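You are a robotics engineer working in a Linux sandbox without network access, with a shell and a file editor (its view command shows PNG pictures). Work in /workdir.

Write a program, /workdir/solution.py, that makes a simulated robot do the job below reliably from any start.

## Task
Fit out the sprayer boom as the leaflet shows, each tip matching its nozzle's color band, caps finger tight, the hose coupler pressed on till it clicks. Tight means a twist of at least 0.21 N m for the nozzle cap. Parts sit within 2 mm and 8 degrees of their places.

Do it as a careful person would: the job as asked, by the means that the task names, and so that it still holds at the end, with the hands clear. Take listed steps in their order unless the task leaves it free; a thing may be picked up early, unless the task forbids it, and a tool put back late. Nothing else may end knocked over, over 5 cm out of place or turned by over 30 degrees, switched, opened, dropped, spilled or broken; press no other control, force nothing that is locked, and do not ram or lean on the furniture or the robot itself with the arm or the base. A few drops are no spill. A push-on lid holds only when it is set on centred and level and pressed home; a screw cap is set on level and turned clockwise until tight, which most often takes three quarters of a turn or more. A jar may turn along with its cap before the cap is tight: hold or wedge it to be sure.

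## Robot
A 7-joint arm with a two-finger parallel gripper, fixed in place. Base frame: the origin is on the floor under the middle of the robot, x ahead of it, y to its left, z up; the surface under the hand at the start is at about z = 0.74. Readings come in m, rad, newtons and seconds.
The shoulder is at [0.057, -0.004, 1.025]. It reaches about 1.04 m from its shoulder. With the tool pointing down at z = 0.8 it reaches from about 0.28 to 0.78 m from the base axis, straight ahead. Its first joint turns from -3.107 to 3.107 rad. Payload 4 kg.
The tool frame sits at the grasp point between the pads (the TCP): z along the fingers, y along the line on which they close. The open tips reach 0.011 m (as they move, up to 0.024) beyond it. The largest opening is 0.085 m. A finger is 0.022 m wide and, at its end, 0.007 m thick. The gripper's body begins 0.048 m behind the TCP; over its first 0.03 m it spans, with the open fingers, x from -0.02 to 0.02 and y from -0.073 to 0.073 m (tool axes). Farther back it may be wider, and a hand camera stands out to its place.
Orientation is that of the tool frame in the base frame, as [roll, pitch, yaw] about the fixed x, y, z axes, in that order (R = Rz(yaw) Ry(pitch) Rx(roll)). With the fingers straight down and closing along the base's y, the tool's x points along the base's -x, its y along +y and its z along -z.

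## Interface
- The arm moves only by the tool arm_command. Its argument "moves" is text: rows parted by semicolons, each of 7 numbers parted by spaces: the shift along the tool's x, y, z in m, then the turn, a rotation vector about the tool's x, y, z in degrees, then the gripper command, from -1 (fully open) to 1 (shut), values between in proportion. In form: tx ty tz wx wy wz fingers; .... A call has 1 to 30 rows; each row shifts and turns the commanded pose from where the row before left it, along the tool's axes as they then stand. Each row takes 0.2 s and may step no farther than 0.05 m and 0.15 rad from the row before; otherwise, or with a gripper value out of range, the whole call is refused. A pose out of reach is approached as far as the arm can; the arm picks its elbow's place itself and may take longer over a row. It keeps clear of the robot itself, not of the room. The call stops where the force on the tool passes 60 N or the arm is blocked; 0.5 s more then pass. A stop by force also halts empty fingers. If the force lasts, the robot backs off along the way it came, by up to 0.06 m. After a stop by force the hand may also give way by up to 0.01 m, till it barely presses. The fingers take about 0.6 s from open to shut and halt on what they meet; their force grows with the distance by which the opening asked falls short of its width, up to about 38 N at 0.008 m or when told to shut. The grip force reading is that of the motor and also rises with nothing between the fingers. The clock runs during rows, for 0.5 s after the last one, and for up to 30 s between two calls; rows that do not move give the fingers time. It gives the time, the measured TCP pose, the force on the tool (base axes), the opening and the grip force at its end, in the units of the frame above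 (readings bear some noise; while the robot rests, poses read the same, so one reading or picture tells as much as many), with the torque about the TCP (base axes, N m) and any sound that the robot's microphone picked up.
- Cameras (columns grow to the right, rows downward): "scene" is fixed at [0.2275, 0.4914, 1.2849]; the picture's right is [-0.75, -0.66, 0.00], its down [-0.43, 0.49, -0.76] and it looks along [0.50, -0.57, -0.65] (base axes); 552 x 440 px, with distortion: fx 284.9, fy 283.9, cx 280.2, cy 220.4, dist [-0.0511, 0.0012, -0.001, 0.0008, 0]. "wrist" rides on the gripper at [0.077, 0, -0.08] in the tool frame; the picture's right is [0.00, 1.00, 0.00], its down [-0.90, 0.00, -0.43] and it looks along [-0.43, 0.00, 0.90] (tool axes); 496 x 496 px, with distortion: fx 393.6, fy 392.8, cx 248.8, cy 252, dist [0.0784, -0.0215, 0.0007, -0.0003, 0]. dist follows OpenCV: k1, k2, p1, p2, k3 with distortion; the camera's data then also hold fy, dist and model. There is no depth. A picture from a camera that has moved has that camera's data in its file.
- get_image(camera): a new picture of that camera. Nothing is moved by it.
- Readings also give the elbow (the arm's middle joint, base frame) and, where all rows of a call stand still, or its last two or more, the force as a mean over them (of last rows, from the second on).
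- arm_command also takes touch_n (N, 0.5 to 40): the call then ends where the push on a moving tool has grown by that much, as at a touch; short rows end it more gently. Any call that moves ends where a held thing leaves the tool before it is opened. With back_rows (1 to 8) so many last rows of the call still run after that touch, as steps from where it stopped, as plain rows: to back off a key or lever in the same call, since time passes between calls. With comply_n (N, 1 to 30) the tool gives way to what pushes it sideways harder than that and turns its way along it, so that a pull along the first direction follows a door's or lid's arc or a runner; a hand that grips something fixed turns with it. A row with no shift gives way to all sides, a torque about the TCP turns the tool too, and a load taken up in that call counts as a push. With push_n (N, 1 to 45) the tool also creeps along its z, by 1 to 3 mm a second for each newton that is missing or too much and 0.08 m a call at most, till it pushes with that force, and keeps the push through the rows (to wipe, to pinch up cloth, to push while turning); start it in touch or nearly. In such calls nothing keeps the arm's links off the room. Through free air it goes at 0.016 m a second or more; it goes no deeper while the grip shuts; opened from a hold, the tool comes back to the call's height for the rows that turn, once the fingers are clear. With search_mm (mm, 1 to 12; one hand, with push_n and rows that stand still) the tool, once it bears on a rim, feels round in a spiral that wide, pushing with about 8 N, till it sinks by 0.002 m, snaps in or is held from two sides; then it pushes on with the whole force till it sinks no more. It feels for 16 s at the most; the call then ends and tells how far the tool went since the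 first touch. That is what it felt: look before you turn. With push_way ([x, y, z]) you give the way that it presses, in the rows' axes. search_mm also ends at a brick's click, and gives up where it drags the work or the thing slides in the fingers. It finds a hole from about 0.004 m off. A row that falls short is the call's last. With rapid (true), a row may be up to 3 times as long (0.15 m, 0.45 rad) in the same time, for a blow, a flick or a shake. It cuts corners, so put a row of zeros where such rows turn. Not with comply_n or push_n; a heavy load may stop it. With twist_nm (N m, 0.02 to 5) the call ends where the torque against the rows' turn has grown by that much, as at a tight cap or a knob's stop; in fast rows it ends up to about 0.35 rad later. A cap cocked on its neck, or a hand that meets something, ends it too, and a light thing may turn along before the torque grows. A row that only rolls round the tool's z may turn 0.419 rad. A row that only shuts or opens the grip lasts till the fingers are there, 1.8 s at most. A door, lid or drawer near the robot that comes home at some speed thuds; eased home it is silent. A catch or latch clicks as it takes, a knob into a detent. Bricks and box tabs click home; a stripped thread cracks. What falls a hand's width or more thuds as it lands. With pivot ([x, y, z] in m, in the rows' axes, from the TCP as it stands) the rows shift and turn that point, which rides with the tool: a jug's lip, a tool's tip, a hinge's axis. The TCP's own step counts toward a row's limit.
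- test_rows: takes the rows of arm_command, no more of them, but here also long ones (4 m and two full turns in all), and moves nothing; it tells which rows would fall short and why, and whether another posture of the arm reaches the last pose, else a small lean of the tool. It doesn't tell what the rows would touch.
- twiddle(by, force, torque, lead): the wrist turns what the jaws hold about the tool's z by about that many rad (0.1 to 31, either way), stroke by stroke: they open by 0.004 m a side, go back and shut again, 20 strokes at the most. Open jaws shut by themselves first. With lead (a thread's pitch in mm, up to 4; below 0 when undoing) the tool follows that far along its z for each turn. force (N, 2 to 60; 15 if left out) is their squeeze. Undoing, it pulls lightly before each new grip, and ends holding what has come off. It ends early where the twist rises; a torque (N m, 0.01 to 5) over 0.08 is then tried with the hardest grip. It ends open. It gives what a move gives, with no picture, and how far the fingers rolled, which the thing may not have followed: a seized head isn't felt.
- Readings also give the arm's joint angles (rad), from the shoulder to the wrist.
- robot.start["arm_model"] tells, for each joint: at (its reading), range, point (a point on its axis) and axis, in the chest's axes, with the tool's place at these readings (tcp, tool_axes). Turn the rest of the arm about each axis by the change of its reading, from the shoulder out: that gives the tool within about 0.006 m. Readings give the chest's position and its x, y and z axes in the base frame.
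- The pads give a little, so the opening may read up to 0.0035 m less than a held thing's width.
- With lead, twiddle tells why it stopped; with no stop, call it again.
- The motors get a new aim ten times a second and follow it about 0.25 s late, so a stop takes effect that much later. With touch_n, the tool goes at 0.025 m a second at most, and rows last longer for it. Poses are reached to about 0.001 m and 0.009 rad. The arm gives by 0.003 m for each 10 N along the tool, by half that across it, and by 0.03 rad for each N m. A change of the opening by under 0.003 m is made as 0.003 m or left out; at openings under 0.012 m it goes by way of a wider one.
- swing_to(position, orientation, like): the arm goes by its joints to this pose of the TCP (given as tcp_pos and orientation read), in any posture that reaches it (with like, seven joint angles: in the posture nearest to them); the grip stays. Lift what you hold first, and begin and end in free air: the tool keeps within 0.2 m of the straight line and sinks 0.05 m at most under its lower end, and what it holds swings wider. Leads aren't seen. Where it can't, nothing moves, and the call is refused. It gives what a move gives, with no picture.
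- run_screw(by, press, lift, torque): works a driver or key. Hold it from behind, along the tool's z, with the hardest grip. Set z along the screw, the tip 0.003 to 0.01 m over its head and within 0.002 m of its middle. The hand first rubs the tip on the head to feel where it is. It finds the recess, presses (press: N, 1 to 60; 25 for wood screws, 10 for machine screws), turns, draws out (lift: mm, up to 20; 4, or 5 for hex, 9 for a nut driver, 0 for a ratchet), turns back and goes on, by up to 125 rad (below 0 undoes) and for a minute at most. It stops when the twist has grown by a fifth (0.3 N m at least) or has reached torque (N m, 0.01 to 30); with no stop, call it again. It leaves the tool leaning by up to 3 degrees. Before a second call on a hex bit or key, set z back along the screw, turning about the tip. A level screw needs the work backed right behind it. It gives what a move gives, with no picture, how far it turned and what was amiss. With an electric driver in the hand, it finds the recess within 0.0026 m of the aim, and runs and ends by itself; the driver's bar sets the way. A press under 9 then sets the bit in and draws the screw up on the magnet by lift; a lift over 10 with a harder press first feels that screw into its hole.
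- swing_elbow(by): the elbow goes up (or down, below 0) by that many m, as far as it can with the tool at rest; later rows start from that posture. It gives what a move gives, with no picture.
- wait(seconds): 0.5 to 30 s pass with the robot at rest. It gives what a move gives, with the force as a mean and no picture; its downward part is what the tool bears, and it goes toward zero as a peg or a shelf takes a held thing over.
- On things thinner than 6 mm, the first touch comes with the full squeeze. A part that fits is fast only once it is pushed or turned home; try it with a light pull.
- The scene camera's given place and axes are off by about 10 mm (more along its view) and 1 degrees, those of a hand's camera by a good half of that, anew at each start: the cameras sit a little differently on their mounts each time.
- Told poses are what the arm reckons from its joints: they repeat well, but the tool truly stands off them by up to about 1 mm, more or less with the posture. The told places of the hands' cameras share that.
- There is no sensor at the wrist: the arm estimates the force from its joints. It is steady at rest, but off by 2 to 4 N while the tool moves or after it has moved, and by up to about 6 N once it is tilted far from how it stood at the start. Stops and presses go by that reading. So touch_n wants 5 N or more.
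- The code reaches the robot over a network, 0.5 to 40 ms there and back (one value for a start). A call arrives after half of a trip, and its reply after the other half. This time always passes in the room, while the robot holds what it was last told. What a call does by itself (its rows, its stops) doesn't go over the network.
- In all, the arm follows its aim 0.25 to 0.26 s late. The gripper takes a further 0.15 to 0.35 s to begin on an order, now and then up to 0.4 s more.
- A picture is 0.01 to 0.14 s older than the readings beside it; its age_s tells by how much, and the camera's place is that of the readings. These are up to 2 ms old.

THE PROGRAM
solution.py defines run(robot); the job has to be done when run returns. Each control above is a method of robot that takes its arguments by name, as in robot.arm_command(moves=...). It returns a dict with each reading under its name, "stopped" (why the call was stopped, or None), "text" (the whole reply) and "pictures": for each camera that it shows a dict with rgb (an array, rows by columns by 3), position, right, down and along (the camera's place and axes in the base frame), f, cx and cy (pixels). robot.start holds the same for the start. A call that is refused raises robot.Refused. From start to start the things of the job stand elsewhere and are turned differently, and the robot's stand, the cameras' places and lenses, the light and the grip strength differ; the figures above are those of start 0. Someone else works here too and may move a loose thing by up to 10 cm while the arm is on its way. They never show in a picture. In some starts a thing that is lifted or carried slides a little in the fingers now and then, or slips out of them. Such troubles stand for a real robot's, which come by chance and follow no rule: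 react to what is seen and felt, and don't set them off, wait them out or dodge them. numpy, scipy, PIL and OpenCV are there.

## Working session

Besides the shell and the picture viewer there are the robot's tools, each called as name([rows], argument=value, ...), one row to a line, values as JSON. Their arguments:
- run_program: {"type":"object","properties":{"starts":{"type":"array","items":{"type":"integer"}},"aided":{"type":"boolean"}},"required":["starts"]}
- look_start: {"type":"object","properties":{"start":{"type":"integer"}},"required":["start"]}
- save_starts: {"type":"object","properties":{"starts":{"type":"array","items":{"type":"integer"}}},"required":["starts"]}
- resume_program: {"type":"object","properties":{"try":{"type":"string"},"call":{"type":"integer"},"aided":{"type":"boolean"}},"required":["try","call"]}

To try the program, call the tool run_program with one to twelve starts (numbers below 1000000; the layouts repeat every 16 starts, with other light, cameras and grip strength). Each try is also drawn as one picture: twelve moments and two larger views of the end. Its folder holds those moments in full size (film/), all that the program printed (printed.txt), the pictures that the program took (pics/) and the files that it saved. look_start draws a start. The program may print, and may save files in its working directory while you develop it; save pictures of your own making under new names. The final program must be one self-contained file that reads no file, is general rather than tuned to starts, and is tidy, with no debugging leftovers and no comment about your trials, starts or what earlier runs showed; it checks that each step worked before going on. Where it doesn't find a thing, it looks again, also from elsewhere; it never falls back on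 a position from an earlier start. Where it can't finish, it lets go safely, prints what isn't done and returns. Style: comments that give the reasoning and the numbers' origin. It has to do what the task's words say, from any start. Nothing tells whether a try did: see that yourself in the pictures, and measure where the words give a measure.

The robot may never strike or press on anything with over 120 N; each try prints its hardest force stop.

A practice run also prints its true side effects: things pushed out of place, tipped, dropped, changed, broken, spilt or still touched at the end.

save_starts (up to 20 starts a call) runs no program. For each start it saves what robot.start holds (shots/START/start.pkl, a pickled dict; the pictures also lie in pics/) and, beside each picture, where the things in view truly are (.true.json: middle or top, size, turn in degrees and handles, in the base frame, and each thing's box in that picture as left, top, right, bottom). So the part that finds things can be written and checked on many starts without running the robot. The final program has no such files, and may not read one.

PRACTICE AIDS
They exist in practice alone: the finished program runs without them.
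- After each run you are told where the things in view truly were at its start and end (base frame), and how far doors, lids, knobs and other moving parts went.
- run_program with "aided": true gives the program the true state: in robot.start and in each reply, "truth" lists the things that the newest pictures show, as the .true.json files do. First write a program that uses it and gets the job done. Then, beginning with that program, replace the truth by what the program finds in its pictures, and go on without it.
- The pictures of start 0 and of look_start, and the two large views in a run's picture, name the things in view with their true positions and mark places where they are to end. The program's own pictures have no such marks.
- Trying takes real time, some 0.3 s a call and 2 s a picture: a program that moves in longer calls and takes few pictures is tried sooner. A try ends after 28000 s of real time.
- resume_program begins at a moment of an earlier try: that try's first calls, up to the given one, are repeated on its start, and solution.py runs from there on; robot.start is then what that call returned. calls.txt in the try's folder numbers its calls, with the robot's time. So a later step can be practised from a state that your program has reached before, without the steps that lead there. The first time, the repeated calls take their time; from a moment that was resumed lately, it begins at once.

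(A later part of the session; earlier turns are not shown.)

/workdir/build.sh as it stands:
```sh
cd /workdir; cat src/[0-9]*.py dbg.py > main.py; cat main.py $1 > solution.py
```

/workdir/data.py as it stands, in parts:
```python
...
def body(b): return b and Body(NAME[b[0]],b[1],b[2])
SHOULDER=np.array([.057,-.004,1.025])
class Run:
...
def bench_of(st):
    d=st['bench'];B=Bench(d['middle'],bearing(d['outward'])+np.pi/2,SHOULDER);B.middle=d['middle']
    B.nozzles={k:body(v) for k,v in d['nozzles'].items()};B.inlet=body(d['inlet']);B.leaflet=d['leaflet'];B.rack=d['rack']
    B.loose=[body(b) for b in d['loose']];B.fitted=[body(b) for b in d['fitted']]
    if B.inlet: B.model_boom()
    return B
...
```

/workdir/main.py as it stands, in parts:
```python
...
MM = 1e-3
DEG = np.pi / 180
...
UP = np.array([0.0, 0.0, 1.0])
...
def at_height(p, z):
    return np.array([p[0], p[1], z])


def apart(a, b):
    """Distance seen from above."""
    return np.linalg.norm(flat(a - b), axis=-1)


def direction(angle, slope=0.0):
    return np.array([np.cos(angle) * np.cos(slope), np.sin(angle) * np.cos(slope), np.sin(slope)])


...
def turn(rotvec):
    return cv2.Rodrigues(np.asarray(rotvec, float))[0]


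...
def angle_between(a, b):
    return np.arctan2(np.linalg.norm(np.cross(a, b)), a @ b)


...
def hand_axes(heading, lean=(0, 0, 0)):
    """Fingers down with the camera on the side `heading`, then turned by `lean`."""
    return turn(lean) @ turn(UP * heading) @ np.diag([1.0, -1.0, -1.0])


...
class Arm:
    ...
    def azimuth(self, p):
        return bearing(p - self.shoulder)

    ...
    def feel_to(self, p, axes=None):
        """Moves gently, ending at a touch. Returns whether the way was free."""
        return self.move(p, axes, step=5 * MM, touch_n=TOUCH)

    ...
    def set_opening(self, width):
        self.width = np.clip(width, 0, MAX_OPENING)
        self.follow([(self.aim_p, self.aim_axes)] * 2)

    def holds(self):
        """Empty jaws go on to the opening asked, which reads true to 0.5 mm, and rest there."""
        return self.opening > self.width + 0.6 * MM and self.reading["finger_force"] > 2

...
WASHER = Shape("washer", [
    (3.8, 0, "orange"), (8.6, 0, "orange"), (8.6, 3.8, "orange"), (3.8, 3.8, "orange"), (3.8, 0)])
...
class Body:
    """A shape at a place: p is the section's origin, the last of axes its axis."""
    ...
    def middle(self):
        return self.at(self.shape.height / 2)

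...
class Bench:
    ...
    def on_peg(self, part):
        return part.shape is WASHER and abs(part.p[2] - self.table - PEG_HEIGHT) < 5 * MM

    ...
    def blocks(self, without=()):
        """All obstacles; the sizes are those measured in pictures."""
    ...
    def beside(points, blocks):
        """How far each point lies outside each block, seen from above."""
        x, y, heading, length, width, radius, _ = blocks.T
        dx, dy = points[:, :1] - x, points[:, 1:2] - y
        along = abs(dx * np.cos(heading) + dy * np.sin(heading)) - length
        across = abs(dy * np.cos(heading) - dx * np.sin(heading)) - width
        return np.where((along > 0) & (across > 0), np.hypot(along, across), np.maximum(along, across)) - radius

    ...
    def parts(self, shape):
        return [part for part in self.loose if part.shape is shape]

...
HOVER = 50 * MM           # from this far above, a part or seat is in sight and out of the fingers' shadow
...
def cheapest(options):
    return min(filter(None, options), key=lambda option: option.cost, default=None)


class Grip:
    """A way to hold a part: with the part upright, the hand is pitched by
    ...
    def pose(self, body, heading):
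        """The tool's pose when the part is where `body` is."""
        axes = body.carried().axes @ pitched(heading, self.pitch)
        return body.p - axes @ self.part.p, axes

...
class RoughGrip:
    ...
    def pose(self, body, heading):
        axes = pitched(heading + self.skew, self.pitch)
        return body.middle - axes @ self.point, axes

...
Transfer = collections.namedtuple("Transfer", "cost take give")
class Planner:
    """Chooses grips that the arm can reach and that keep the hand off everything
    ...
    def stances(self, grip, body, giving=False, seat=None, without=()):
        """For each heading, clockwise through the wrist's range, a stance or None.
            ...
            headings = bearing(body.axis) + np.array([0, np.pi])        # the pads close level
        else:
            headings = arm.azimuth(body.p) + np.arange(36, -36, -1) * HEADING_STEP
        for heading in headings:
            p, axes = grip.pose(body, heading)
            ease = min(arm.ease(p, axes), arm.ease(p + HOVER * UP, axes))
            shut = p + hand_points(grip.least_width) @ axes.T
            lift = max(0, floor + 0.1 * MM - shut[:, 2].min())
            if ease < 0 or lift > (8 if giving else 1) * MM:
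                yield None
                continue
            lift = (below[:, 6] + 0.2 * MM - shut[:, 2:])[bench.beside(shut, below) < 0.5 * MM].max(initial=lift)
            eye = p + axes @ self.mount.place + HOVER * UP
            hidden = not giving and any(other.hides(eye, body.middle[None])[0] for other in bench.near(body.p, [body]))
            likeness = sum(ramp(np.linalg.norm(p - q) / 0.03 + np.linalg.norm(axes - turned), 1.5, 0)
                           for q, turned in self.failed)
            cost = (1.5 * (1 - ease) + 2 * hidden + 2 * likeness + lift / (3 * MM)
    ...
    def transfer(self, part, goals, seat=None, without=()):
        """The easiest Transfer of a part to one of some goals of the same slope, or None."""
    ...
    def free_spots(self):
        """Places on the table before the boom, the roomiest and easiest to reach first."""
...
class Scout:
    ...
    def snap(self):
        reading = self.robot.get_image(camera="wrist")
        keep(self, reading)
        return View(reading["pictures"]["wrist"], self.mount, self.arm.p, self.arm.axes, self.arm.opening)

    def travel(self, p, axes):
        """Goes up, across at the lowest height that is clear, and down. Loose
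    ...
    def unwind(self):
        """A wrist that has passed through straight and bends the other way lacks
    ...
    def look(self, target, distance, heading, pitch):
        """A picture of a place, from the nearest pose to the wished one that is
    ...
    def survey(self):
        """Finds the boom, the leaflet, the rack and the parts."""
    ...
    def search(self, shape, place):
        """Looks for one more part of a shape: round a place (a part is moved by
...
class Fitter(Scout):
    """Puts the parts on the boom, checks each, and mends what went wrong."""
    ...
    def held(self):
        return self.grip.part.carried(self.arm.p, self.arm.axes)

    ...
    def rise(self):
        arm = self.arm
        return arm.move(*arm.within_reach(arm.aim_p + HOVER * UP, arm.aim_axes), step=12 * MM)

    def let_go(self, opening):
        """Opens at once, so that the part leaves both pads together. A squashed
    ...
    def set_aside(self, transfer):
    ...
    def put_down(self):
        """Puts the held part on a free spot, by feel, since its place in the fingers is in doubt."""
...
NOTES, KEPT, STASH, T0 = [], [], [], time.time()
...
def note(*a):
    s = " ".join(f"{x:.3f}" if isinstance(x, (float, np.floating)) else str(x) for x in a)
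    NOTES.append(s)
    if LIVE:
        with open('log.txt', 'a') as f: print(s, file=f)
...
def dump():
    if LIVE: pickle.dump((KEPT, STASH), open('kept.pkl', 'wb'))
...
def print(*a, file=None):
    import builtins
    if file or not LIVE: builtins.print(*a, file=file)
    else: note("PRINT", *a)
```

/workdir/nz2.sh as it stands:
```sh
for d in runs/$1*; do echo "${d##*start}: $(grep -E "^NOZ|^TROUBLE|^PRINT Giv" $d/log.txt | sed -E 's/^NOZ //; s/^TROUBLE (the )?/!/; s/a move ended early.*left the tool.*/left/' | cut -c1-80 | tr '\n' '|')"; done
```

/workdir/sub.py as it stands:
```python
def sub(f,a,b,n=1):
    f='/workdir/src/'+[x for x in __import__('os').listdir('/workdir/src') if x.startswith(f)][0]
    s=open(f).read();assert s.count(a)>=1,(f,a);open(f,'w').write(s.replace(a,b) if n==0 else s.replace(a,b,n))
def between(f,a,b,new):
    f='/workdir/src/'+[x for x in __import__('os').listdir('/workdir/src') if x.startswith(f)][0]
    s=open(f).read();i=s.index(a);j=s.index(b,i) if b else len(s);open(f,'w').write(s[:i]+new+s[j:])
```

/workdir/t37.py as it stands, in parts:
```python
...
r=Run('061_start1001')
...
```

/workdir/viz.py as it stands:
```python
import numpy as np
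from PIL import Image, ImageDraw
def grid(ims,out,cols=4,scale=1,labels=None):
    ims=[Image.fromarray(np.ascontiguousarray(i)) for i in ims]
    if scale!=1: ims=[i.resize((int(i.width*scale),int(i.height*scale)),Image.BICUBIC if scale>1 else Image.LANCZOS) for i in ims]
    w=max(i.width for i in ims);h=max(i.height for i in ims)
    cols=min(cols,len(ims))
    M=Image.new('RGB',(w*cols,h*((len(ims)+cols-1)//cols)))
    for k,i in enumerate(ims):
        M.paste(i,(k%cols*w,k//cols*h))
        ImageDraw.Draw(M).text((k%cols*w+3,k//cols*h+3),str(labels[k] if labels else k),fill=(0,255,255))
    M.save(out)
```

run_program(starts=[788,789,790,791,792,793,794,796,797,798,799,800], aided=true)

```text
start 788: the program ran to its end; ended at 481 s after 247 calls; force stops 0; side effects: none; picture: runs/078_start788/film.png
truly, at the start (base frame, m): nozzle strainer middle [0.554, 0.267, 0.756], turned -104.0 degrees; sealing washer middle [0.642, 0.168, 0.769], turned -82.0 degrees; red spray tip middle [0.558, -0.131, 0.748], turned 177.0 degrees; nozzle strainer middle [0.536, 0.229, 0.756], turned 52.0 degrees; sealing washer middle [0.648, 0.129, 0.769], turned -82.0 degrees; yellow spray tip middle [0.552, 0.0, 0.748], turned -42.0 degrees; nozzle strainer middle [0.71, 0.012, 0.764], turned 8.0 degrees; blue spray tip middle [0.501, -0.281, 0.748], turned 148.0 degrees; nozzle cap middle [0.567, -0.255, 0.748], turned 9.0 degrees; nozzle cap middle [0.601, -0.056, 0.748], turned 6.0 degrees; nozzle cap middle [0.66, -0.048, 0.748], turned 116.0 degrees; hose coupler middle [0.581, -0.195, 0.755], turned 155.0 degrees
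truly, at the end (base frame, m): red spray tip middle [0.558, -0.131, 0.748], turned 177.0 degrees; yellow spray tip middle [0.552, 0.0, 0.748], turned -42.0 degrees; nozzle cap middle [0.567, -0.255, 0.748], turned 9.0 degrees; nozzle cap middle [0.601, -0.056, 0.748], turned 6.0 degrees; nozzle cap middle [0.66, -0.048, 0.748], turned 116.0 degrees; hose coupler middle [0.581, -0.195, 0.755], turned 155.0 degrees

start 789: the program ran to its end; ended at 452 s after 238 calls; force stops 0; side effects: none; picture: runs/078_start789/film.png
truly, at the start (base frame, m): nozzle strainer middle [0.627, 0.032, 0.756], turned -167.0 degrees; sealing washer middle [0.566, 0.215, 0.769], turned -92.0 degrees; red spray tip middle [0.524, -0.247, 0.748], turned -144.0 degrees; nozzle strainer middle [0.481, 0.289, 0.756], turned 90.0 degrees; sealing washer middle [0.565, 0.175, 0.769], turned -92.0 degrees; yellow spray tip middle [0.625, 0.096, 0.748], turned 45.0 degrees; nozzle strainer middle [0.444, 0.196, 0.756], turned 19.0 degrees; sealing washer middle [0.563, 0.135, 0.769], turned -92.0 degrees; blue spray tip middle [0.455, 0.124, 0.748], turned -82.0 degrees; nozzle cap middle [0.47, -0.093, 0.748], turned -145.0 degrees; nozzle cap middle [0.636, 0.182, 0.748], turned 141.0 degrees; nozzle cap middle [0.602, -0.201, 0.748], turned 79.0 degrees; hose coupler middle [0.552, 0.007, 0.755], turned -136.0 degrees; nozzle rack middle [0.567, 0.235, 0.756], turned -92.0 degrees
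truly, at the end (base frame, m): red spray tip middle [0.524, -0.247, 0.748], turned -144.0 degrees; sealing washer middle [0.691, -0.14, 0.824], turned -147.0 degrees; yellow spray tip middle [0.625, 0.096, 0.748], turned 45.0 degrees; blue spray tip middle [0.455, 0.124, 0.748], turned -82.0 degrees; nozzle cap middle [0.47, -0.093, 0.748], turned -145.0 degrees; nozzle cap middle [0.636, 0.182, 0.748], turned 141.0 degrees; nozzle cap middle [0.602, -0.201, 0.748], turned 79.0 degrees; hose coupler middle [0.552, 0.007, 0.756], turned -47.0 degrees

start 790: the program ran to its end; ended at 413 s after 221 calls; force stops 0; side effects: none; picture: runs/078_start790/film.png
truly, at the start (base frame, m): red spray tip middle [0.501, 0.111, 0.748], turned -137.0 degrees; nozzle strainer middle [0.404, 0.277, 0.756], turned 123.0 degrees; yellow spray tip middle [0.398, 0.073, 0.748], turned 98.0 degrees; nozzle strainer middle [0.449, 0.257, 0.756], turned 102.0 degrees; blue spray tip middle [0.447, 0.078, 0.748], turned 65.0 degrees; nozzle cap middle [0.594, -0.116, 0.748], turned -117.0 degrees; nozzle cap middle [0.416, -0.007, 0.748], turned 25.0 degrees; nozzle cap middle [0.463, 0.175, 0.748], turned -114.0 degrees; hose coupler middle [0.491, -0.086, 0.755], turned 43.0 degrees
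truly, at the end (base frame, m): yellow spray tip middle [0.398, 0.073, 0.748], turned 98.0 degrees; blue spray tip middle [0.447, 0.078, 0.748], turned 65.0 degrees; nozzle cap middle [0.594, -0.116, 0.748], turned -117.0 degrees; nozzle cap middle [0.416, -0.007, 0.748], turned 25.0 degrees; nozzle cap middle [0.463, 0.175, 0.748], turned -114.0 degrees; hose coupler middle [0.491, -0.086, 0.755], turned 43.0 degrees

start 791: the program ran to its end; ended at 418 s after 214 calls; force stops 0; side effects: none; picture: runs/078_start791/film.png
truly, at the start (base frame, m): nozzle strainer middle [0.6, 0.328, 0.756], turned -162.0 degrees; sealing washer middle [0.511, 0.223, 0.769], turned -72.0 degrees; red spray tip middle [0.544, -0.158, 0.748], turned -126.0 degrees; nozzle strainer middle [0.716, 0.445, 0.756], turned -129.0 degrees; sealing washer middle [0.523, 0.185, 0.769], turned -72.0 degrees; yellow spray tip middle [0.51, -0.03, 0.748], turned 10.0 degrees; nozzle strainer middle [0.599, 0.431, 0.756], turned 176.0 degrees; sealing washer middle [0.536, 0.147, 0.769], turned -72.0 degrees; blue spray tip middle [0.506, 0.011, 0.748], turned -99.0 degrees; nozzle cap middle [0.607, 0.093, 0.748], turned 122.0 degrees; nozzle cap middle [0.551, 0.016, 0.748], turned -10.0 degrees; nozzle cap middle [0.594, -0.073, 0.748], turned 75.0 degrees; hose coupler middle [0.49, -0.084, 0.755], turned 98.0 degrees; nozzle rack middle [0.505, 0.242, 0.756], turned -72.0 degrees
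truly, at the end (base frame, m): sealing washer middle [0.689, 0.341, 0.824], turned 166.0 degrees; red spray tip middle [0.544, -0.158, 0.748], turned -126.0 degrees; yellow spray tip middle [0.51, -0.03, 0.748], turned 10.0 degrees; blue spray tip middle [0.506, 0.011, 0.748], turned -99.0 degrees; nozzle cap middle [0.607, 0.093, 0.748], turned 122.0 degrees; nozzle cap middle [0.551, 0.016, 0.748], turned -10.0 degrees; nozzle cap middle [0.594, -0.073, 0.748], turned 75.0 degrees; hose coupler middle [0.49, -0.084, 0.755], turned 98.0 degrees

start 792: the program ran to its end; ended at 390 s after 195 calls; force stops 0; side effects: none; picture: runs/078_start792/film.png
truly, at the start (base frame, m): nozzle strainer middle [0.598, 0.331, 0.756], turned 125.0 degrees; red spray tip middle [0.435, -0.009, 0.748], turned -44.0 degrees; nozzle strainer middle [0.434, 0.406, 0.756], turned -22.0 degrees; yellow spray tip middle [0.461, 0.207, 0.748], turned 108.0 degrees; nozzle strainer middle [0.61, 0.252, 0.764], turned -30.0 degrees; nozzle cap middle [0.547, -0.002, 0.748], turned -1.0 degrees; nozzle cap middle [0.457, 0.278, 0.748], turned -133.0 degrees; nozzle cap middle [0.502, -0.08, 0.748], turned -128.0 degrees; hose coupler middle [0.544, 0.104, 0.755], turned -131.0 degrees; bump knob middle [0.46, -0.32, 0.751], turned -90.0 degrees; wound spool middle [0.55, -0.4, 0.765], turned -90.0 degrees; head cover middle [0.68, -0.38, 0.753], turned -90.0 degrees
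truly, at the end (base frame, m): red spray tip middle [0.435, -0.009, 0.748], turned -44.0 degrees; yellow spray tip middle [0.461, 0.207, 0.748], turned 108.0 degrees; nozzle cap middle [0.547, -0.002, 0.748], turned -1.0 degrees; nozzle cap middle [0.457, 0.278, 0.748], turned -133.0 degrees; nozzle cap middle [0.502, -0.08, 0.748], turned -128.0 degrees; hose coupler middle [0.544, 0.104, 0.755], turned -131.0 degrees

start 793: the program ran to its end; ended at 412 s after 218 calls; force stops 0; side effects: none; picture: runs/078_start793/film.png
truly, at the start (base frame, m): nozzle strainer middle [0.523, 0.491, 0.756], turned 142.0 degrees; sealing washer middle [0.464, 0.361, 0.769], turned -89.0 degrees; red spray tip middle [0.362, 0.079, 0.748], turned -131.0 degrees; nozzle strainer middle [0.488, 0.138, 0.756], turned -76.0 degrees; sealing washer middle [0.465, 0.321, 0.769], turned -89.0 degrees; yellow spray tip middle [0.525, 0.353, 0.748], turned 170.0 degrees; nozzle strainer middle [0.388, 0.452, 0.756], turned 52.0 degrees; sealing washer middle [0.465, 0.281, 0.769], turned -89.0 degrees; blue spray tip middle [0.659, 0.233, 0.748], turned -44.0 degrees; nozzle cap middle [0.448, 0.089, 0.748], turned -67.0 degrees; nozzle cap middle [0.458, 0.002, 0.748], turned -31.0 degrees; nozzle cap middle [0.379, 0.003, 0.748], turned 90.0 degrees; hose coupler middle [0.356, 0.317, 0.755], turned -95.0 degrees; nozzle rack middle [0.464, 0.381, 0.756], turned -89.0 degrees
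truly, at the end (base frame, m): red spray tip middle [0.362, 0.079, 0.748], turned -131.0 degrees; nozzle cap middle [0.448, 0.089, 0.748], turned -67.0 degrees; nozzle cap middle [0.458, 0.002, 0.748], turned -31.0 degrees; nozzle cap middle [0.379, 0.003, 0.748], turned 90.0 degrees; hose coupler middle [0.356, 0.317, 0.755], turned -95.0 degrees

start 794: the program ran to its end; ended at 421 s after 217 calls; force stops 0; side effects: none; picture: runs/078_start794/film.png
truly, at the start (base frame, m): nozzle strainer middle [0.671, 0.412, 0.756], turned 72.0 degrees; sealing washer middle [0.476, 0.251, 0.769], turned -85.0 degrees; red spray tip middle [0.356, -0.052, 0.748], turned 98.0 degrees; nozzle strainer middle [0.352, 0.254, 0.756], turned -26.0 degrees; sealing washer middle [0.479, 0.211, 0.769], turned -85.0 degrees; yellow spray tip middle [0.487, 0.076, 0.748], turned 158.0 degrees; nozzle strainer middle [0.373, 0.194, 0.756], turned 74.0 degrees; sealing washer middle [0.483, 0.172, 0.769], turned -85.0 degrees; blue spray tip middle [0.534, 0.339, 0.748], turned 167.0 degrees; nozzle cap middle [0.36, 0.06, 0.748], turned -177.0 degrees; nozzle cap middle [0.613, -0.147, 0.748], turned -142.0 degrees; nozzle cap middle [0.436, -0.164, 0.748], turned 144.0 degrees; hose coupler middle [0.488, -0.025, 0.755], turned 36.0 degrees; nozzle rack middle [0.474, 0.271, 0.756], turned -85.0 degrees
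truly, at the end (base frame, m): red spray tip middle [0.356, -0.052, 0.748], turned 98.0 degrees; yellow spray tip middle [0.487, 0.076, 0.748], turned 158.0 degrees; nozzle cap middle [0.36, 0.06, 0.748], turned -177.0 degrees; nozzle cap middle [0.613, -0.147, 0.748], turned -142.0 degrees; nozzle cap middle [0.436, -0.164, 0.748], turned 144.0 degrees; hose coupler middle [0.488, -0.025, 0.755], turned 36.0 degrees

start 796: the program ran to its end; ended at 425 s after 209 calls; force stops 0; side effects: none; picture: runs/078_start796/film.png
truly, at the start (base frame, m): nozzle cap middle [0.319, -0.538, 0.748], turned 175.0 degrees; nozzle cap middle [0.157, -0.498, 0.748], turned 80.0 degrees; nozzle cap middle [0.218, -0.362, 0.748], turned 141.0 degrees; hose coupler middle [0.08, -0.433, 0.755], turned 18.0 degrees; nozzle rack middle [0.343, -0.474, 0.756], turned 179.0 degrees
truly, at the end (base frame, m): nozzle cap middle [0.319, -0.538, 0.748], turned 175.0 degrees; nozzle cap middle [0.157, -0.498, 0.748], turned 80.0 degrees; nozzle cap middle [0.218, -0.362, 0.748], turned 141.0 degrees; hose coupler middle [0.08, -0.433, 0.755], turned 18.0 degrees

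start 797: the program ran to its end; ended at 636 s after 284 calls; force stops 0; side effects: none; picture: runs/078_start797/film.png
truly, at the start (base frame, m): nozzle strainer middle [0.446, 0.415, 0.756], turned 168.0 degrees; sealing washer middle [0.57, 0.25, 0.769], turned -90.0 degrees; red spray tip middle [0.576, 0.116, 0.748], turned -145.0 degrees; nozzle strainer middle [0.768, 0.157, 0.756], turned -27.0 degrees; sealing washer middle [0.57, 0.21, 0.769], turned -90.0 degrees; yellow spray tip middle [0.465, 0.191, 0.748], turned -83.0 degrees; nozzle strainer middle [0.666, 0.421, 0.756], turned -131.0 degrees; sealing washer middle [0.57, 0.17, 0.769], turned -90.0 degrees; blue spray tip middle [0.594, 0.024, 0.748], turned 32.0 degrees; nozzle cap middle [0.634, 0.214, 0.748], turned -163.0 degrees; nozzle cap middle [0.605, -0.03, 0.748], turned -164.0 degrees; nozzle cap middle [0.533, -0.035, 0.748], turned -172.0 degrees; hose coupler middle [0.624, -0.173, 0.755], turned -94.0 degrees; nozzle rack middle [0.57, 0.27, 0.756], turned -90.0 degrees
truly, at the end (base frame, m): red spray tip middle [0.576, 0.116, 0.748], turned -145.0 degrees; yellow spray tip middle [0.465, 0.191, 0.748], turned -83.0 degrees; nozzle cap middle [0.634, 0.214, 0.748], turned -163.0 degrees; nozzle cap middle [0.605, -0.03, 0.748], turned -164.0 degrees; nozzle cap middle [0.533, -0.035, 0.748], turned -172.0 degrees; hose coupler middle [0.624, -0.173, 0.755], turned -94.0 degrees

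start 798: the program ran to its end; ended at 383 s after 205 calls; force stops 0; side effects: none; picture: runs/078_start798/film.png
truly, at the start (base frame, m): nozzle strainer middle [0.457, 0.311, 0.756], turned -115.0 degrees; sealing washer middle [0.571, 0.247, 0.769], turned -85.0 degrees; red spray tip middle [0.528, -0.259, 0.748], turned 55.0 degrees; nozzle strainer middle [0.635, 0.237, 0.756], turned -35.0 degrees; sealing washer middle [0.574, 0.207, 0.769], turned -85.0 degrees; yellow spray tip middle [0.466, 0.253, 0.748], turned 69.0 degrees; nozzle strainer middle [0.62, -0.048, 0.756], turned -172.0 degrees; sealing washer middle [0.577, 0.167, 0.769], turned -85.0 degrees; blue spray tip middle [0.572, 0.035, 0.748], turned -27.0 degrees; nozzle cap middle [0.477, -0.112, 0.748], turned 103.0 degrees; nozzle cap middle [0.506, 0.022, 0.748], turned 1.0 degrees; nozzle cap middle [0.542, -0.047, 0.748], turned 103.0 degrees; hose coupler middle [0.477, -0.047, 0.755], turned 9.0 degrees; nozzle rack middle [0.569, 0.267, 0.756], turned -85.0 degrees
truly, at the end (base frame, m): red spray tip middle [0.528, -0.259, 0.748], turned 55.0 degrees; yellow spray tip middle [0.466, 0.253, 0.748], turned 69.0 degrees; blue spray tip middle [0.572, 0.035, 0.748], turned -27.0 degrees; nozzle cap middle [0.477, -0.112, 0.748], turned 103.0 degrees; nozzle cap middle [0.506, 0.022, 0.748], turned 1.0 degrees; nozzle cap middle [0.542, -0.047, 0.748], turned 103.0 degrees; hose coupler middle [0.477, -0.047, 0.755], turned 9.0 degrees

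start 799: the program ran to its end; ended at 428 s after 232 calls; force stops 0; side effects: none; picture: runs/078_start799/film.png
truly, at the start (base frame, m): nozzle strainer middle [0.604, -0.024, 0.756], turned 31.0 degrees; sealing washer middle [0.554, 0.325, 0.769], turned -93.0 degrees; red spray tip middle [0.49, -0.098, 0.748], turned 53.0 degrees; nozzle strainer middle [0.451, 0.367, 0.756], turned 53.0 degrees; sealing washer middle [0.552, 0.285, 0.769], turned -93.0 degrees; yellow spray tip middle [0.566, 0.069, 0.748], turned -85.0 degrees; nozzle strainer middle [0.561, 0.184, 0.756], turned 69.0 degrees; sealing washer middle [0.549, 0.245, 0.769], turned -93.0 degrees; blue spray tip middle [0.604, 0.029, 0.748], turned -42.0 degrees; nozzle cap middle [0.598, 0.12, 0.748], turned -66.0 degrees; nozzle cap middle [0.468, 0.258, 0.748], turned -16.0 degrees; nozzle cap middle [0.489, 0.047, 0.748], turned -125.0 degrees; hose coupler middle [0.621, -0.147, 0.755], turned -23.0 degrees; bump knob middle [0.51, -0.42, 0.751], turned -90.0 degrees
truly, at the end (base frame, m): sealing washer middle [0.691, 0.34, 0.824], turned -107.0 degrees; yellow spray tip middle [0.566, 0.069, 0.748], turned -85.0 degrees; blue spray tip middle [0.604, 0.029, 0.748], turned -42.0 degrees; nozzle cap middle [0.598, 0.12, 0.748], turned -66.0 degrees; nozzle cap middle [0.468, 0.258, 0.748], turned -16.0 degrees; nozzle cap middle [0.489, 0.047, 0.748], turned -125.0 degrees; hose coupler middle [0.621, -0.147, 0.755], turned -23.0 degrees

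start 800: the program ran to its end; ended at 394 s after 212 calls; force stops 0; side effects: none; picture: runs/078_start800/film.png
truly, at the start (base frame, m): red spray tip middle [0.446, 0.166, 0.748], turned 163.0 degrees; nozzle strainer middle [0.505, 0.018, 0.756], turned -42.0 degrees; yellow spray tip middle [0.466, 0.094, 0.748], turned -65.0 degrees; blue spray tip middle [0.518, 0.076, 0.748], turned 118.0 degrees; nozzle cap middle [0.423, -0.03, 0.748], turned -149.0 degrees; nozzle cap middle [0.336, 0.036, 0.748], turned 30.0 degrees; nozzle cap middle [0.364, -0.036, 0.748], turned -162.0 degrees; hose coupler middle [0.402, 0.051, 0.755], turned -171.0 degrees; leaflet middle [0.768, 0.02, 0.873], turned -82.0 degrees
truly, at the end (base frame, m): yellow spray tip middle [0.466, 0.094, 0.748], turned -65.0 degrees; blue spray tip middle [0.518, 0.076, 0.748], turned 118.0 degrees; nozzle cap middle [0.423, -0.03, 0.748], turned -149.0 degrees; nozzle cap middle [0.336, 0.036, 0.748], turned 30.0 degrees; nozzle cap middle [0.364, -0.036, 0.748], turned -162.0 degrees; hose coupler middle [0.402, 0.051, 0.755], turned -171.0 degrees
```

```bash
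cd /workdir && bash nz2.sh 078
```

```text
788: F o12.0 [0,0,32]t1 [0,0,24]t0 [1,0]|!strainer has slid in the fingers|E o12.4 [0,0,32]t1 [0,-1,24]t0 [1,0]|F o12.4 [0,0,32]t0 [0,-1,24]t0 [-2,0]|
789: !left|E o13.2 [0,0,31]t180 [0,0,24]t180 [-2,0]|F o13.2 [0,0,31]t2 [1,0,24]t0 [4,0]|E o12.8 [0,0,31]t2 [0,0,24]t0 [-1,0]|
790: F o12.9 [0,0,31]t2 [0,0,24]t0 [1,0]|E o12.9 [0,0,31]t0 [0,0,24]t0 [2,0]|F o12.9 [0,0,31]t2 [0,1,26]t16 [5,2]|
791: F o12.7 [0,0,32]t2 [-1,1,24]t180 [-75,-11]|E o12.3 [0,0,32]t2 [0,0,24]t0 [5,0]|F o12.7 [0,0,29]t0 [0,0,24]t0 [0,0]|
792: F o12.7 [0,1,32]t3 [0,1,24]t0 [1,0]|E o12.7 [0,0,31]t2 [0,0,24]t0 [0,0]|F o12.7 [0,0,31]t0 [-2,4,28]t142 [177,41]|
793: F o12.2 [0,0,31]t2 [0,0,24]t0 [4,0]|!left|E o12.2 [0,0,31]t1 [0,0,24]t0 [3,0]|F o12.2 [0,0,30]t0 [0,0,24]t0 [0,0]|
794: E o12.3 [-1,1,30]t0 [-1,1,24]t0 [3,0]|F o12.0 [0,0,31]t2 [0,0,24]t0 [1,0]|E o12.0 [0,0,31]t0 [0,0,24]t0 [-1,0]|
796: E o12.8 [0,0,32]t1 [1,0,24]t0 [2,0]|F o12.4 [0,0,31]t2 [0,0,24]t0 [2,0]|E o12.4 [0,0,31]t2 [0,0,24]t0 [0,0]|
797: F o12.8 [0,0,31]t2 [0,0,24]t0 [2,0]|!strainer did not come up|!strainer is not where it was seen|E o12.8 [0,1,31]t1 [0,1,24]t0 [1,0]|F o12.8 [0,0,31]t2 [0,1,24]t0 [0,0]|
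798: !washer did not go onto its seat|F o7.4 None None [None,0]|E o12.9 [0,0,31]t0 [0,1,24]t0 [2,0]|F o12.9 [0,0,31]t1 [0,0,24]t0 [-1,0]|
799: E o12.5 [0,0,32]t1 [1,0,24]t0 [0,0]|F o12.5 [1,0,31]t2 [1,0,24]t0 [1,0]|E o12.5 [0,0,31]t1 [0,1,24]t0 [1,0]|
800: E o12.0 [0,1,31]t1 [0,1,24]t0 [3,0]|F o12.0 [1,0,32]t1 [0,0,24]t0 [5,0]|E o12.0 [0,1,30]t0 [0,1,24]t0 [-1,0]|
```

```bash
cd /workdir && for s in 789 793 798; do echo "== $s"; grep -n -B7 -A3 -m1 "^TROUBLE" runs/078_start$s/log.txt | cut -c1-170 | grep -v "settle\|PRINT"; done; python - <<'E'
import glob,re,collections
C=collections.Counter();N=collections.Counter();per=collections.Counter()
for f in sorted(glob.glob('/workdir/runs/*/log.txt')):
    n=int(f.split('/')[3][:3]);L=open(f).read()
    if n<40 or 'The boom is fitted out' not in L or 'exp' in L[:50]: continue
    cur=None;k=0;ev=[];i=0
    for l in L.split('\n'):
        m=re.match(r'the (\w+ )?(\w+) on the .* cost',l)
        if m: cur=m[2];N[cur]+=1;i+=1
        if l.startswith('TROUBLE') and re.search('left the tool|slid in|not come up|not go onto',l): C[cur,re.search('left|slid in|not come|not go',l)[0]]+=1;k+=1;ev.append(i)
    per[n,k]+=1
print(N);print(sorted(C.items()));print(sorted(per.items()))
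E
```

```text
== 789
24-  relocate 22 red nozzle 0.742 [-0.3022  0.1667  0.    ]
26-  set True [-0.0943  0.1281  0.6657] [ 1.1 -1.   3.4]
27-  relocate 23 washer 0.873 [-0.3656  0.0084  0.    ]
29-  opening 17.200 12.000 [ 0.0767 -0.2694 -0.1615]
30-  STOP stopped in row 13: the held thing left the tool; the commanded pose is now the measured one  heard: thud stopped in row 13: the held thing left the tool; the co
31:TROUBLE a move ended early (stopped in row 13: the held thing left the tool; the commanded pose is now the measured one)
33-find washer [ 0.5297 -0.081   0.772 ] 0.000 None
34-find washer [ 0.5007 -0.086   0.746 ] 0.924 [0. 0. 1.]
== 793
53-  relocate 31 yellow nozzle 0.850 [0.0809 0.0329 0.    ]
55-  set True [-0.0991  0.407   0.0357] [-0.2  1.3  1.4]
56-  relocate 32 washer 0.873 [-0.0582  0.4513  0.    ]
58-  opening 17.300 21.800 [-0.0482  0.1431 -0.1719]
59-  STOP stopped in row 10: the held thing left the tool; the commanded pose is now the measured one  heard: thud, thud stopped in row 10: the held thing left the tool; 
60:TROUBLE a move ended early (stopped in row 10: the held thing left the tool; the commanded pose is now the measured one)
62-find washer [0.4161 0.1297 0.7469] 0.917 [0. 0. 1.]
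63-find washer [0.4145 0.1291 0.7469] 0.964 [0. 0. 1.]
== 798
32-  relocate 24 washer 0.893 [ 0.3446 -0.0036  0.    ]
34-  opening 12.900 18.200 [ 0.4255 -0.0418  0.2235]
35-  held 0.897 [0.9817 0.1826 0.    ]
36-  relocate 25 red nozzle 0.765 [0.0853 0.0186 0.    ]
37-  STOP stopped in row 2: the held thing left the tool; the commanded pose is now the measured one  stopped in row 2: the held thing left the tool; the commanded pose i
38-  set False [ 1.073  -0.0291 43.8861] [-1.5  1.1  1. ]
39:TROUBLE the washer did not go onto its seat
40-NOZ F o7.4 None None [None,0]
42-the strainer on the blue nozzle cost 0.000 pitch 0 off 0.000 [0.6347 0.2369 0.7393] 0.000 0.000 lift 0.000 slope 90
Counter({'washer': 396, 'strainer': 391, 'tip': 179, 'cap': 174, 'coupler': 56})
[(('cap', 'slid in'), 3), (('coupler', 'not come'), 2), (('coupler', 'slid in'), 3), (('strainer', 'left'), 3), (('strainer', 'not come'), 1), (('strainer', 'not go'), 4), (('strainer', 'slid in'), 3), (('tip', 'left'), 1), (('tip', 'slid in'), 9), (('washer', 'left'), 7), (('washer', 'not come'), 2), (('washer', 'not go'), 5), (('washer', 'slid in'), 1)]
[((40, 0), 4), ((41, 0), 8), ((41, 1), 2), ((41, 5), 1), ((42, 0), 8), ((42, 1), 2), ((42, 2), 1), ((57, 0), 5), ((57, 1), 2), ((57, 2), 3), ((60, 0), 9), ((60, 1), 1), ((61, 0), 9), ((61, 1), 2), ((61, 2), 1), ((62, 0), 2), ((62, 1), 2), ((62, 2), 2), ((66, 0), 8), ((66, 1), 1), ((66, 3), 1), ((73, 0), 4), ((74, 0), 4), ((75, 0), 2), ((75, 1), 1), ((75, 2), 1), ((76, 0), 11), ((76, 1), 1), ((77, 0), 11), ((77, 1), 1), ((78, 0), 7), ((78, 1), 5)]
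```

```bash
cd /workdir && ls runs/076_start772 runs/066_start1013 | tr '\n' ' '; grep -l "on the floor" runs/*/*.txt 2>/dev/null | head; grep -lE "no washer is to be seen" runs/*/log.txt runs/*/printed.txt | cut -d/ -f2 | sort -u | tr '\n' ' '; echo; grep -lE "washer lies where" runs/*/log.txt runs/*/printed.txt | cut -d/ -f2 | sort -u | tr '\n' ' '; cat > t52.py <<'E'
from data import *
out=[]
for n in sorted(os.listdir('runs')):
    try: r=Run(n)
    except Exception: continue
    seen=[]
    for s in r.stash:
        if s['tag']=='found' and s['more'][0] and s['more'][0][0]=='washer':
            try: B=bench_of(s)
            except Exception: continue
            b=body(s['more'][0])
            if B.on_peg(b) or any(apart(b.p,q)<.03 for q in seen): continue
            seen.append(b.p);d=b.middle-B.middle
            lf=((b.middle-B.leaflet[0])@turn(UP*B.leaflet[1]))[:2] if B.leaflet else np.zeros(2)
            out.append((n,s,b));print(n[:3]+'/'+n[9:],*[int(x/MM) for x in (d@direction(B.heading),d@B.outward,d[2])],'t',int(angle_between(UP,b.axis)/DEG),'r',int(apart(b.p,SHOULDER)/MM),'lf',int(lf[1]/MM) if abs(lf[0])<.23 else '-',end=' | ')
pickle.dump([(n,s) for n,s,b in out],open('W.pkl','wb'))
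E
echo; python t52.py; cat t37.py | cut -c1-220
```

```text
runs/066_start1013: calls.txt film film.png kept.pkl log.txt pics printed.txt solution.py  runs/076_start772: calls.txt film film.png kept.pkl log.txt pics printed.txt solution.py 041_start214 042_start237 060_start701 062_start720 066_start1012 066_start1013 073_start731 
026_start1 026_start10 026_start12 026_start15 027_start1 027_start13 057_start671 061_start1001 062_start713 062_start718 062_start719 062_start720 066_start1012 067_start1027 067_start1035 
026/1 75 -90 1 t 0 r 653 lf -201 | 026/1 -141 -119 1 t 0 r 568 lf - | 026/10 -99 -195 8 t 90 r 340 lf -308 | 026/10 -36 -199 1 t 0 r 353 lf -314 | 026/12 -200 -197 8 t 90 r 392 lf -264 | 026/12 -21 -198 1 t 180 r 406 lf -302 | 026/12 60 -198 1 t 0 r 437 lf -319 | 026/13 -201 -173 8 t 90 r 468 lf -300 | 026/15 -19 -199 8 t 90 r 454 lf -303 | 026/15 -121 -200 1 t 0 r 433 lf -304 | 027/1 283 -90 1 t 0 r 762 lf -209 | 027/1 33 -112 1 t 0 r 615 lf -222 | 027/10 372 -140 8 t 89 r 655 lf - | 027/10 -57 -211 -1 t 0 r 335 lf -325 | 027/11 171 -56 1 t 0 r 730 lf -216 | 027/11 9 -178 8 t 89 r 549 lf -282 | 027/13 162 -87 1 t 0 r 607 lf -209 | 027/13 2 -92 1 t 0 r 551 lf -220 | 041/209 -201 -159 8 t 90 r 528 lf - | 041/209 -162 -197 1 t 0 r 489 lf - | 041/217 60 -91 1 t 0 r 514 lf -247 | 042/218 -100 -200 8 t 90 r 337 lf - | 042/218 -21 -197 1 t 0 r 361 lf -312 | 050/417 190 -174 1 t 0 r 639 lf -293 | 050/497 84 78 1 t 0 r 813 lf -33 | 052/538 0 -199 1 t 0 r 367 lf -315 | 057/657 -446 -225 1 t 0 r 526 lf - | 057/658 -80 -158 1 t 0 r 474 lf -283 | 057/659 201 -189 1 t 0 r 608 lf - | 057/659 62 -98 1 t 0 r 623 lf -214 | 057/662 -1 -171 8 t 90 r 457 lf -288 | 057/662 79 -201 8 t 90 r 476 lf -338 | 057/662 140 -199 1 t 0 r 515 lf -354 | 057/662 25 -152 1 t 0 r 488 lf -277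 | 057/664 194 -46 1 t 0 r 699 lf -152 | 057/667 1 -156 1 t 0 r 564 lf -259 | 057/671 342 0 1 t 0 r 805 lf - | 060/704 199 -198 1 t 0 r 453 lf - | 060/704 -220 -157 8 t 90 r 392 lf -253 | 060/704 120 -199 8 t 89 r 402 lf - | 061/1001 198 127 8 t 89 r 775 lf - | 061/1001 -39 -138 8 t 90 r 429 lf -284 | 061/1001 19 -199 8 t 90 r 403 lf -353 | 061/1001 -79 -139 8 t 90 r 415 lf -279 | 061/1001 -22 -99 1 t 0 r 470 lf -248 | 061/1003 407 -105 8 t 90 r 839 lf - | 061/1003 200 -199 8 t 90 r 632 lf -361 | 061/1003 22 -199 1 t 0 r 534 lf -306 | 062/713 187 -93 1 t 0 r 589 lf - | 062/713 -70 127 1 t 0 r 674 lf -17 | 062/717 154 -86 1 t 0 r 604 lf -208 | 062/717 -148 -69 1 t 0 r 565 lf -202 | 062/717 -84 -61 1 t 0 r 571 lf -192 | 062/718 158 -58 1 t 0 r 631 lf -178 | 062/718 -398 94 1 t 0 r 784 lf - | 062/719 181 -106 8 t 90 r 625 lf -210 | 062/719 -184 -198 1 t 0 r 435 lf -302 | 062/719 -195 46 1 t 0 r 680 lf -57 | 062/719 132 -89 1 t 0 r 613 lf -193 | 062/720 185 -47 8 t 90 r 567 lf - | 062/720 162 -200 1 t 0 r 425 lf - | 062/720 102 -65 19 t 0 r 511 lf -115 | 062/724 130 -83 19 t 0 r 627 lf -211 | 062/724 -196 -66 1 t 0 r 632 lf -262 | 062/724 -21 -83 1 t 0 r 601 lf -242 | 066/1012 166 -9 11 t 14 r 708 lf -136 | 066/1013 -160 -120 8 t 90 r 522 lf -286 | 066/1013 -201 -179 1 t 0 r 477 lf -351 | 066/1018 118 -84 8 t 90 r 522 lf -204 | 066/1018 167 -192 8 t 90 r 468 lf -314 | 066/1018 -120 -158 1 t 0 r 375 lf - | 066/1022 -241 -51 1 t 0 r 598 lf - | 078/789 -136 -192 1 t 0 r 448 lf -352 | 078/793 -71 -176 1 t 0 r 380 lf -319 | from data import *
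r=Run('061_start1001')
for i,shape,slope in ((79,STRAINER,-90),(65,STRAINER,-90),(79,COUPLER,-90),(65,STRAINER,7),(72,COUPLER,0)):
    B=bench_of(r.kept[i]);w=B.parts(WASHER)[0];B.loose.remove(w);P=Planner(fake_arm(),B,r.mount);seat=B.nozzles['yellow']
    w=Body(shape,w.p,direction(bearing(w.axis),slope*DEG));w.p[2]+=B.table-w.bottom
    goal=Body(shape,seat.at(HEIGHTS[shape].set_on));out=[]
    for n in range(4):
        B.loose.append(w);t=time.time()
        if P.direct(w,goal,seat): out.append('direct');break
        d=P.detour(w,goal,seat);B.loose.remove(w)
        if not d: out.append(None);break
        w=d.give.body;out.append((str(w.axis),round(float(d.cost),1),round(time.time()-t)))
        if .8<w.axis[2]<.99: w=Body(shape,at_height(w.middle,B.table))
    print(i,shape.name,slope,out)
```

```bash
cd /workdir && python - <<'E'
from sub import *
sub('60',"lift > (8 if giving else 1) * MM","lift > (8 if giving else 3) * MM")
E
cat > exp_w20.py <<'E'

def run(robot):
    F = Fitter(robot); F.survey(); arm, B = F.arm, F.bench; F.planner = P = Planner(arm, B, F.mount)
    rng = np.random.default_rng(); part = None
    def truth(p, d=0.03):
        F.snap(); T = [t for t in KEPT[-1]["truth"] if "washer" in t["name"] and apart(np.array(t["centre"]), p) < d and abs(t["centre"][2] - .769) > .002]
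        return min(T, key=lambda t: apart(np.array(t["centre"]), p), default=None)
    spots = P.free_spots()
    for n, (pitch, off) in enumerate(rng.permutation(CASES * 2)):
        spot = spots[n % min(2, len(spots))]; res = "ok"; z = o = 0
        try:
            F.unwind()
            if not part:
                pegged = [w for w in B.parts(WASHER) if B.on_peg(w)]
                if not pegged: break
                t = P.transfer(pegged[0], [Body(WASHER, spots[-1])]); res = "peg"; F.set_aside(t); part = t.give.body; res = "ok"
            opts = []
            for side in (-1, 1):
                g = Grip(part, side * pitch * DEG, side * off * MM)
                take, give = cheapest(P.stances(g, part)), cheapest(P.stances(g, Body(WASHER, spot), True, None, [part]))
                if take and give: opts.append(Transfer(take.cost + give.cost, take, give))
            t = cheapest(opts)
            if not t: note("CG", pitch, off, "noplan"); continue
            F.take(t.take); o = arm.opening / MM
            F.travel(*t.give.pose(HOVER + 0.05)); w = truth(F.held.p); z = w and (round((w["centre"][2] - F.held.middle[2]) / MM, 1), w["tilt"])
            F.travel(*t.give.pose(8 * MM)); arm.feel_to(*t.give.pose(MM)); F.let_go(t.give.opening); part = t.give.body; B.loose.append(part)
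            note("CG", pitch, off, res, round(o, 1), z); continue
        except Trouble as e: note("CG", pitch, off, "FAIL", res, round(o, 1), str(e)[:60])
        P.failed.clear()
        if F.grip and arm.holds(): F.put_down()
        F.grip = None; arm.set_opening(0.07); F.rise(); B.loose = [b for b in B.loose if b is not part]
        F.look(at_height(arm.p, B.table), 0.33, arm.azimuth(arm.p), -15 * DEG); w = truth(spot, 0.2); part = None
        if w and w["centre"][2] < .743 and B.beside(np.array([w["centre"]]), B.blocks()).min() > 0.04: part = Body(WASHER, at_height(np.array(w["centre"]), B.table)); B.loose.append(part)
    F.travel(at_height(F.arm.shoulder + 0.4 * direction(1.5), 1.1), hand_axes(1.5))
CASES = [(0, 0), (15, 7.5), (15, 9.3), (30, 7.5), (30, 9.3), (45, 7.5), (45, 9.3)]
E
sh build.sh exp_w20.py
```

```text
(no output)
```

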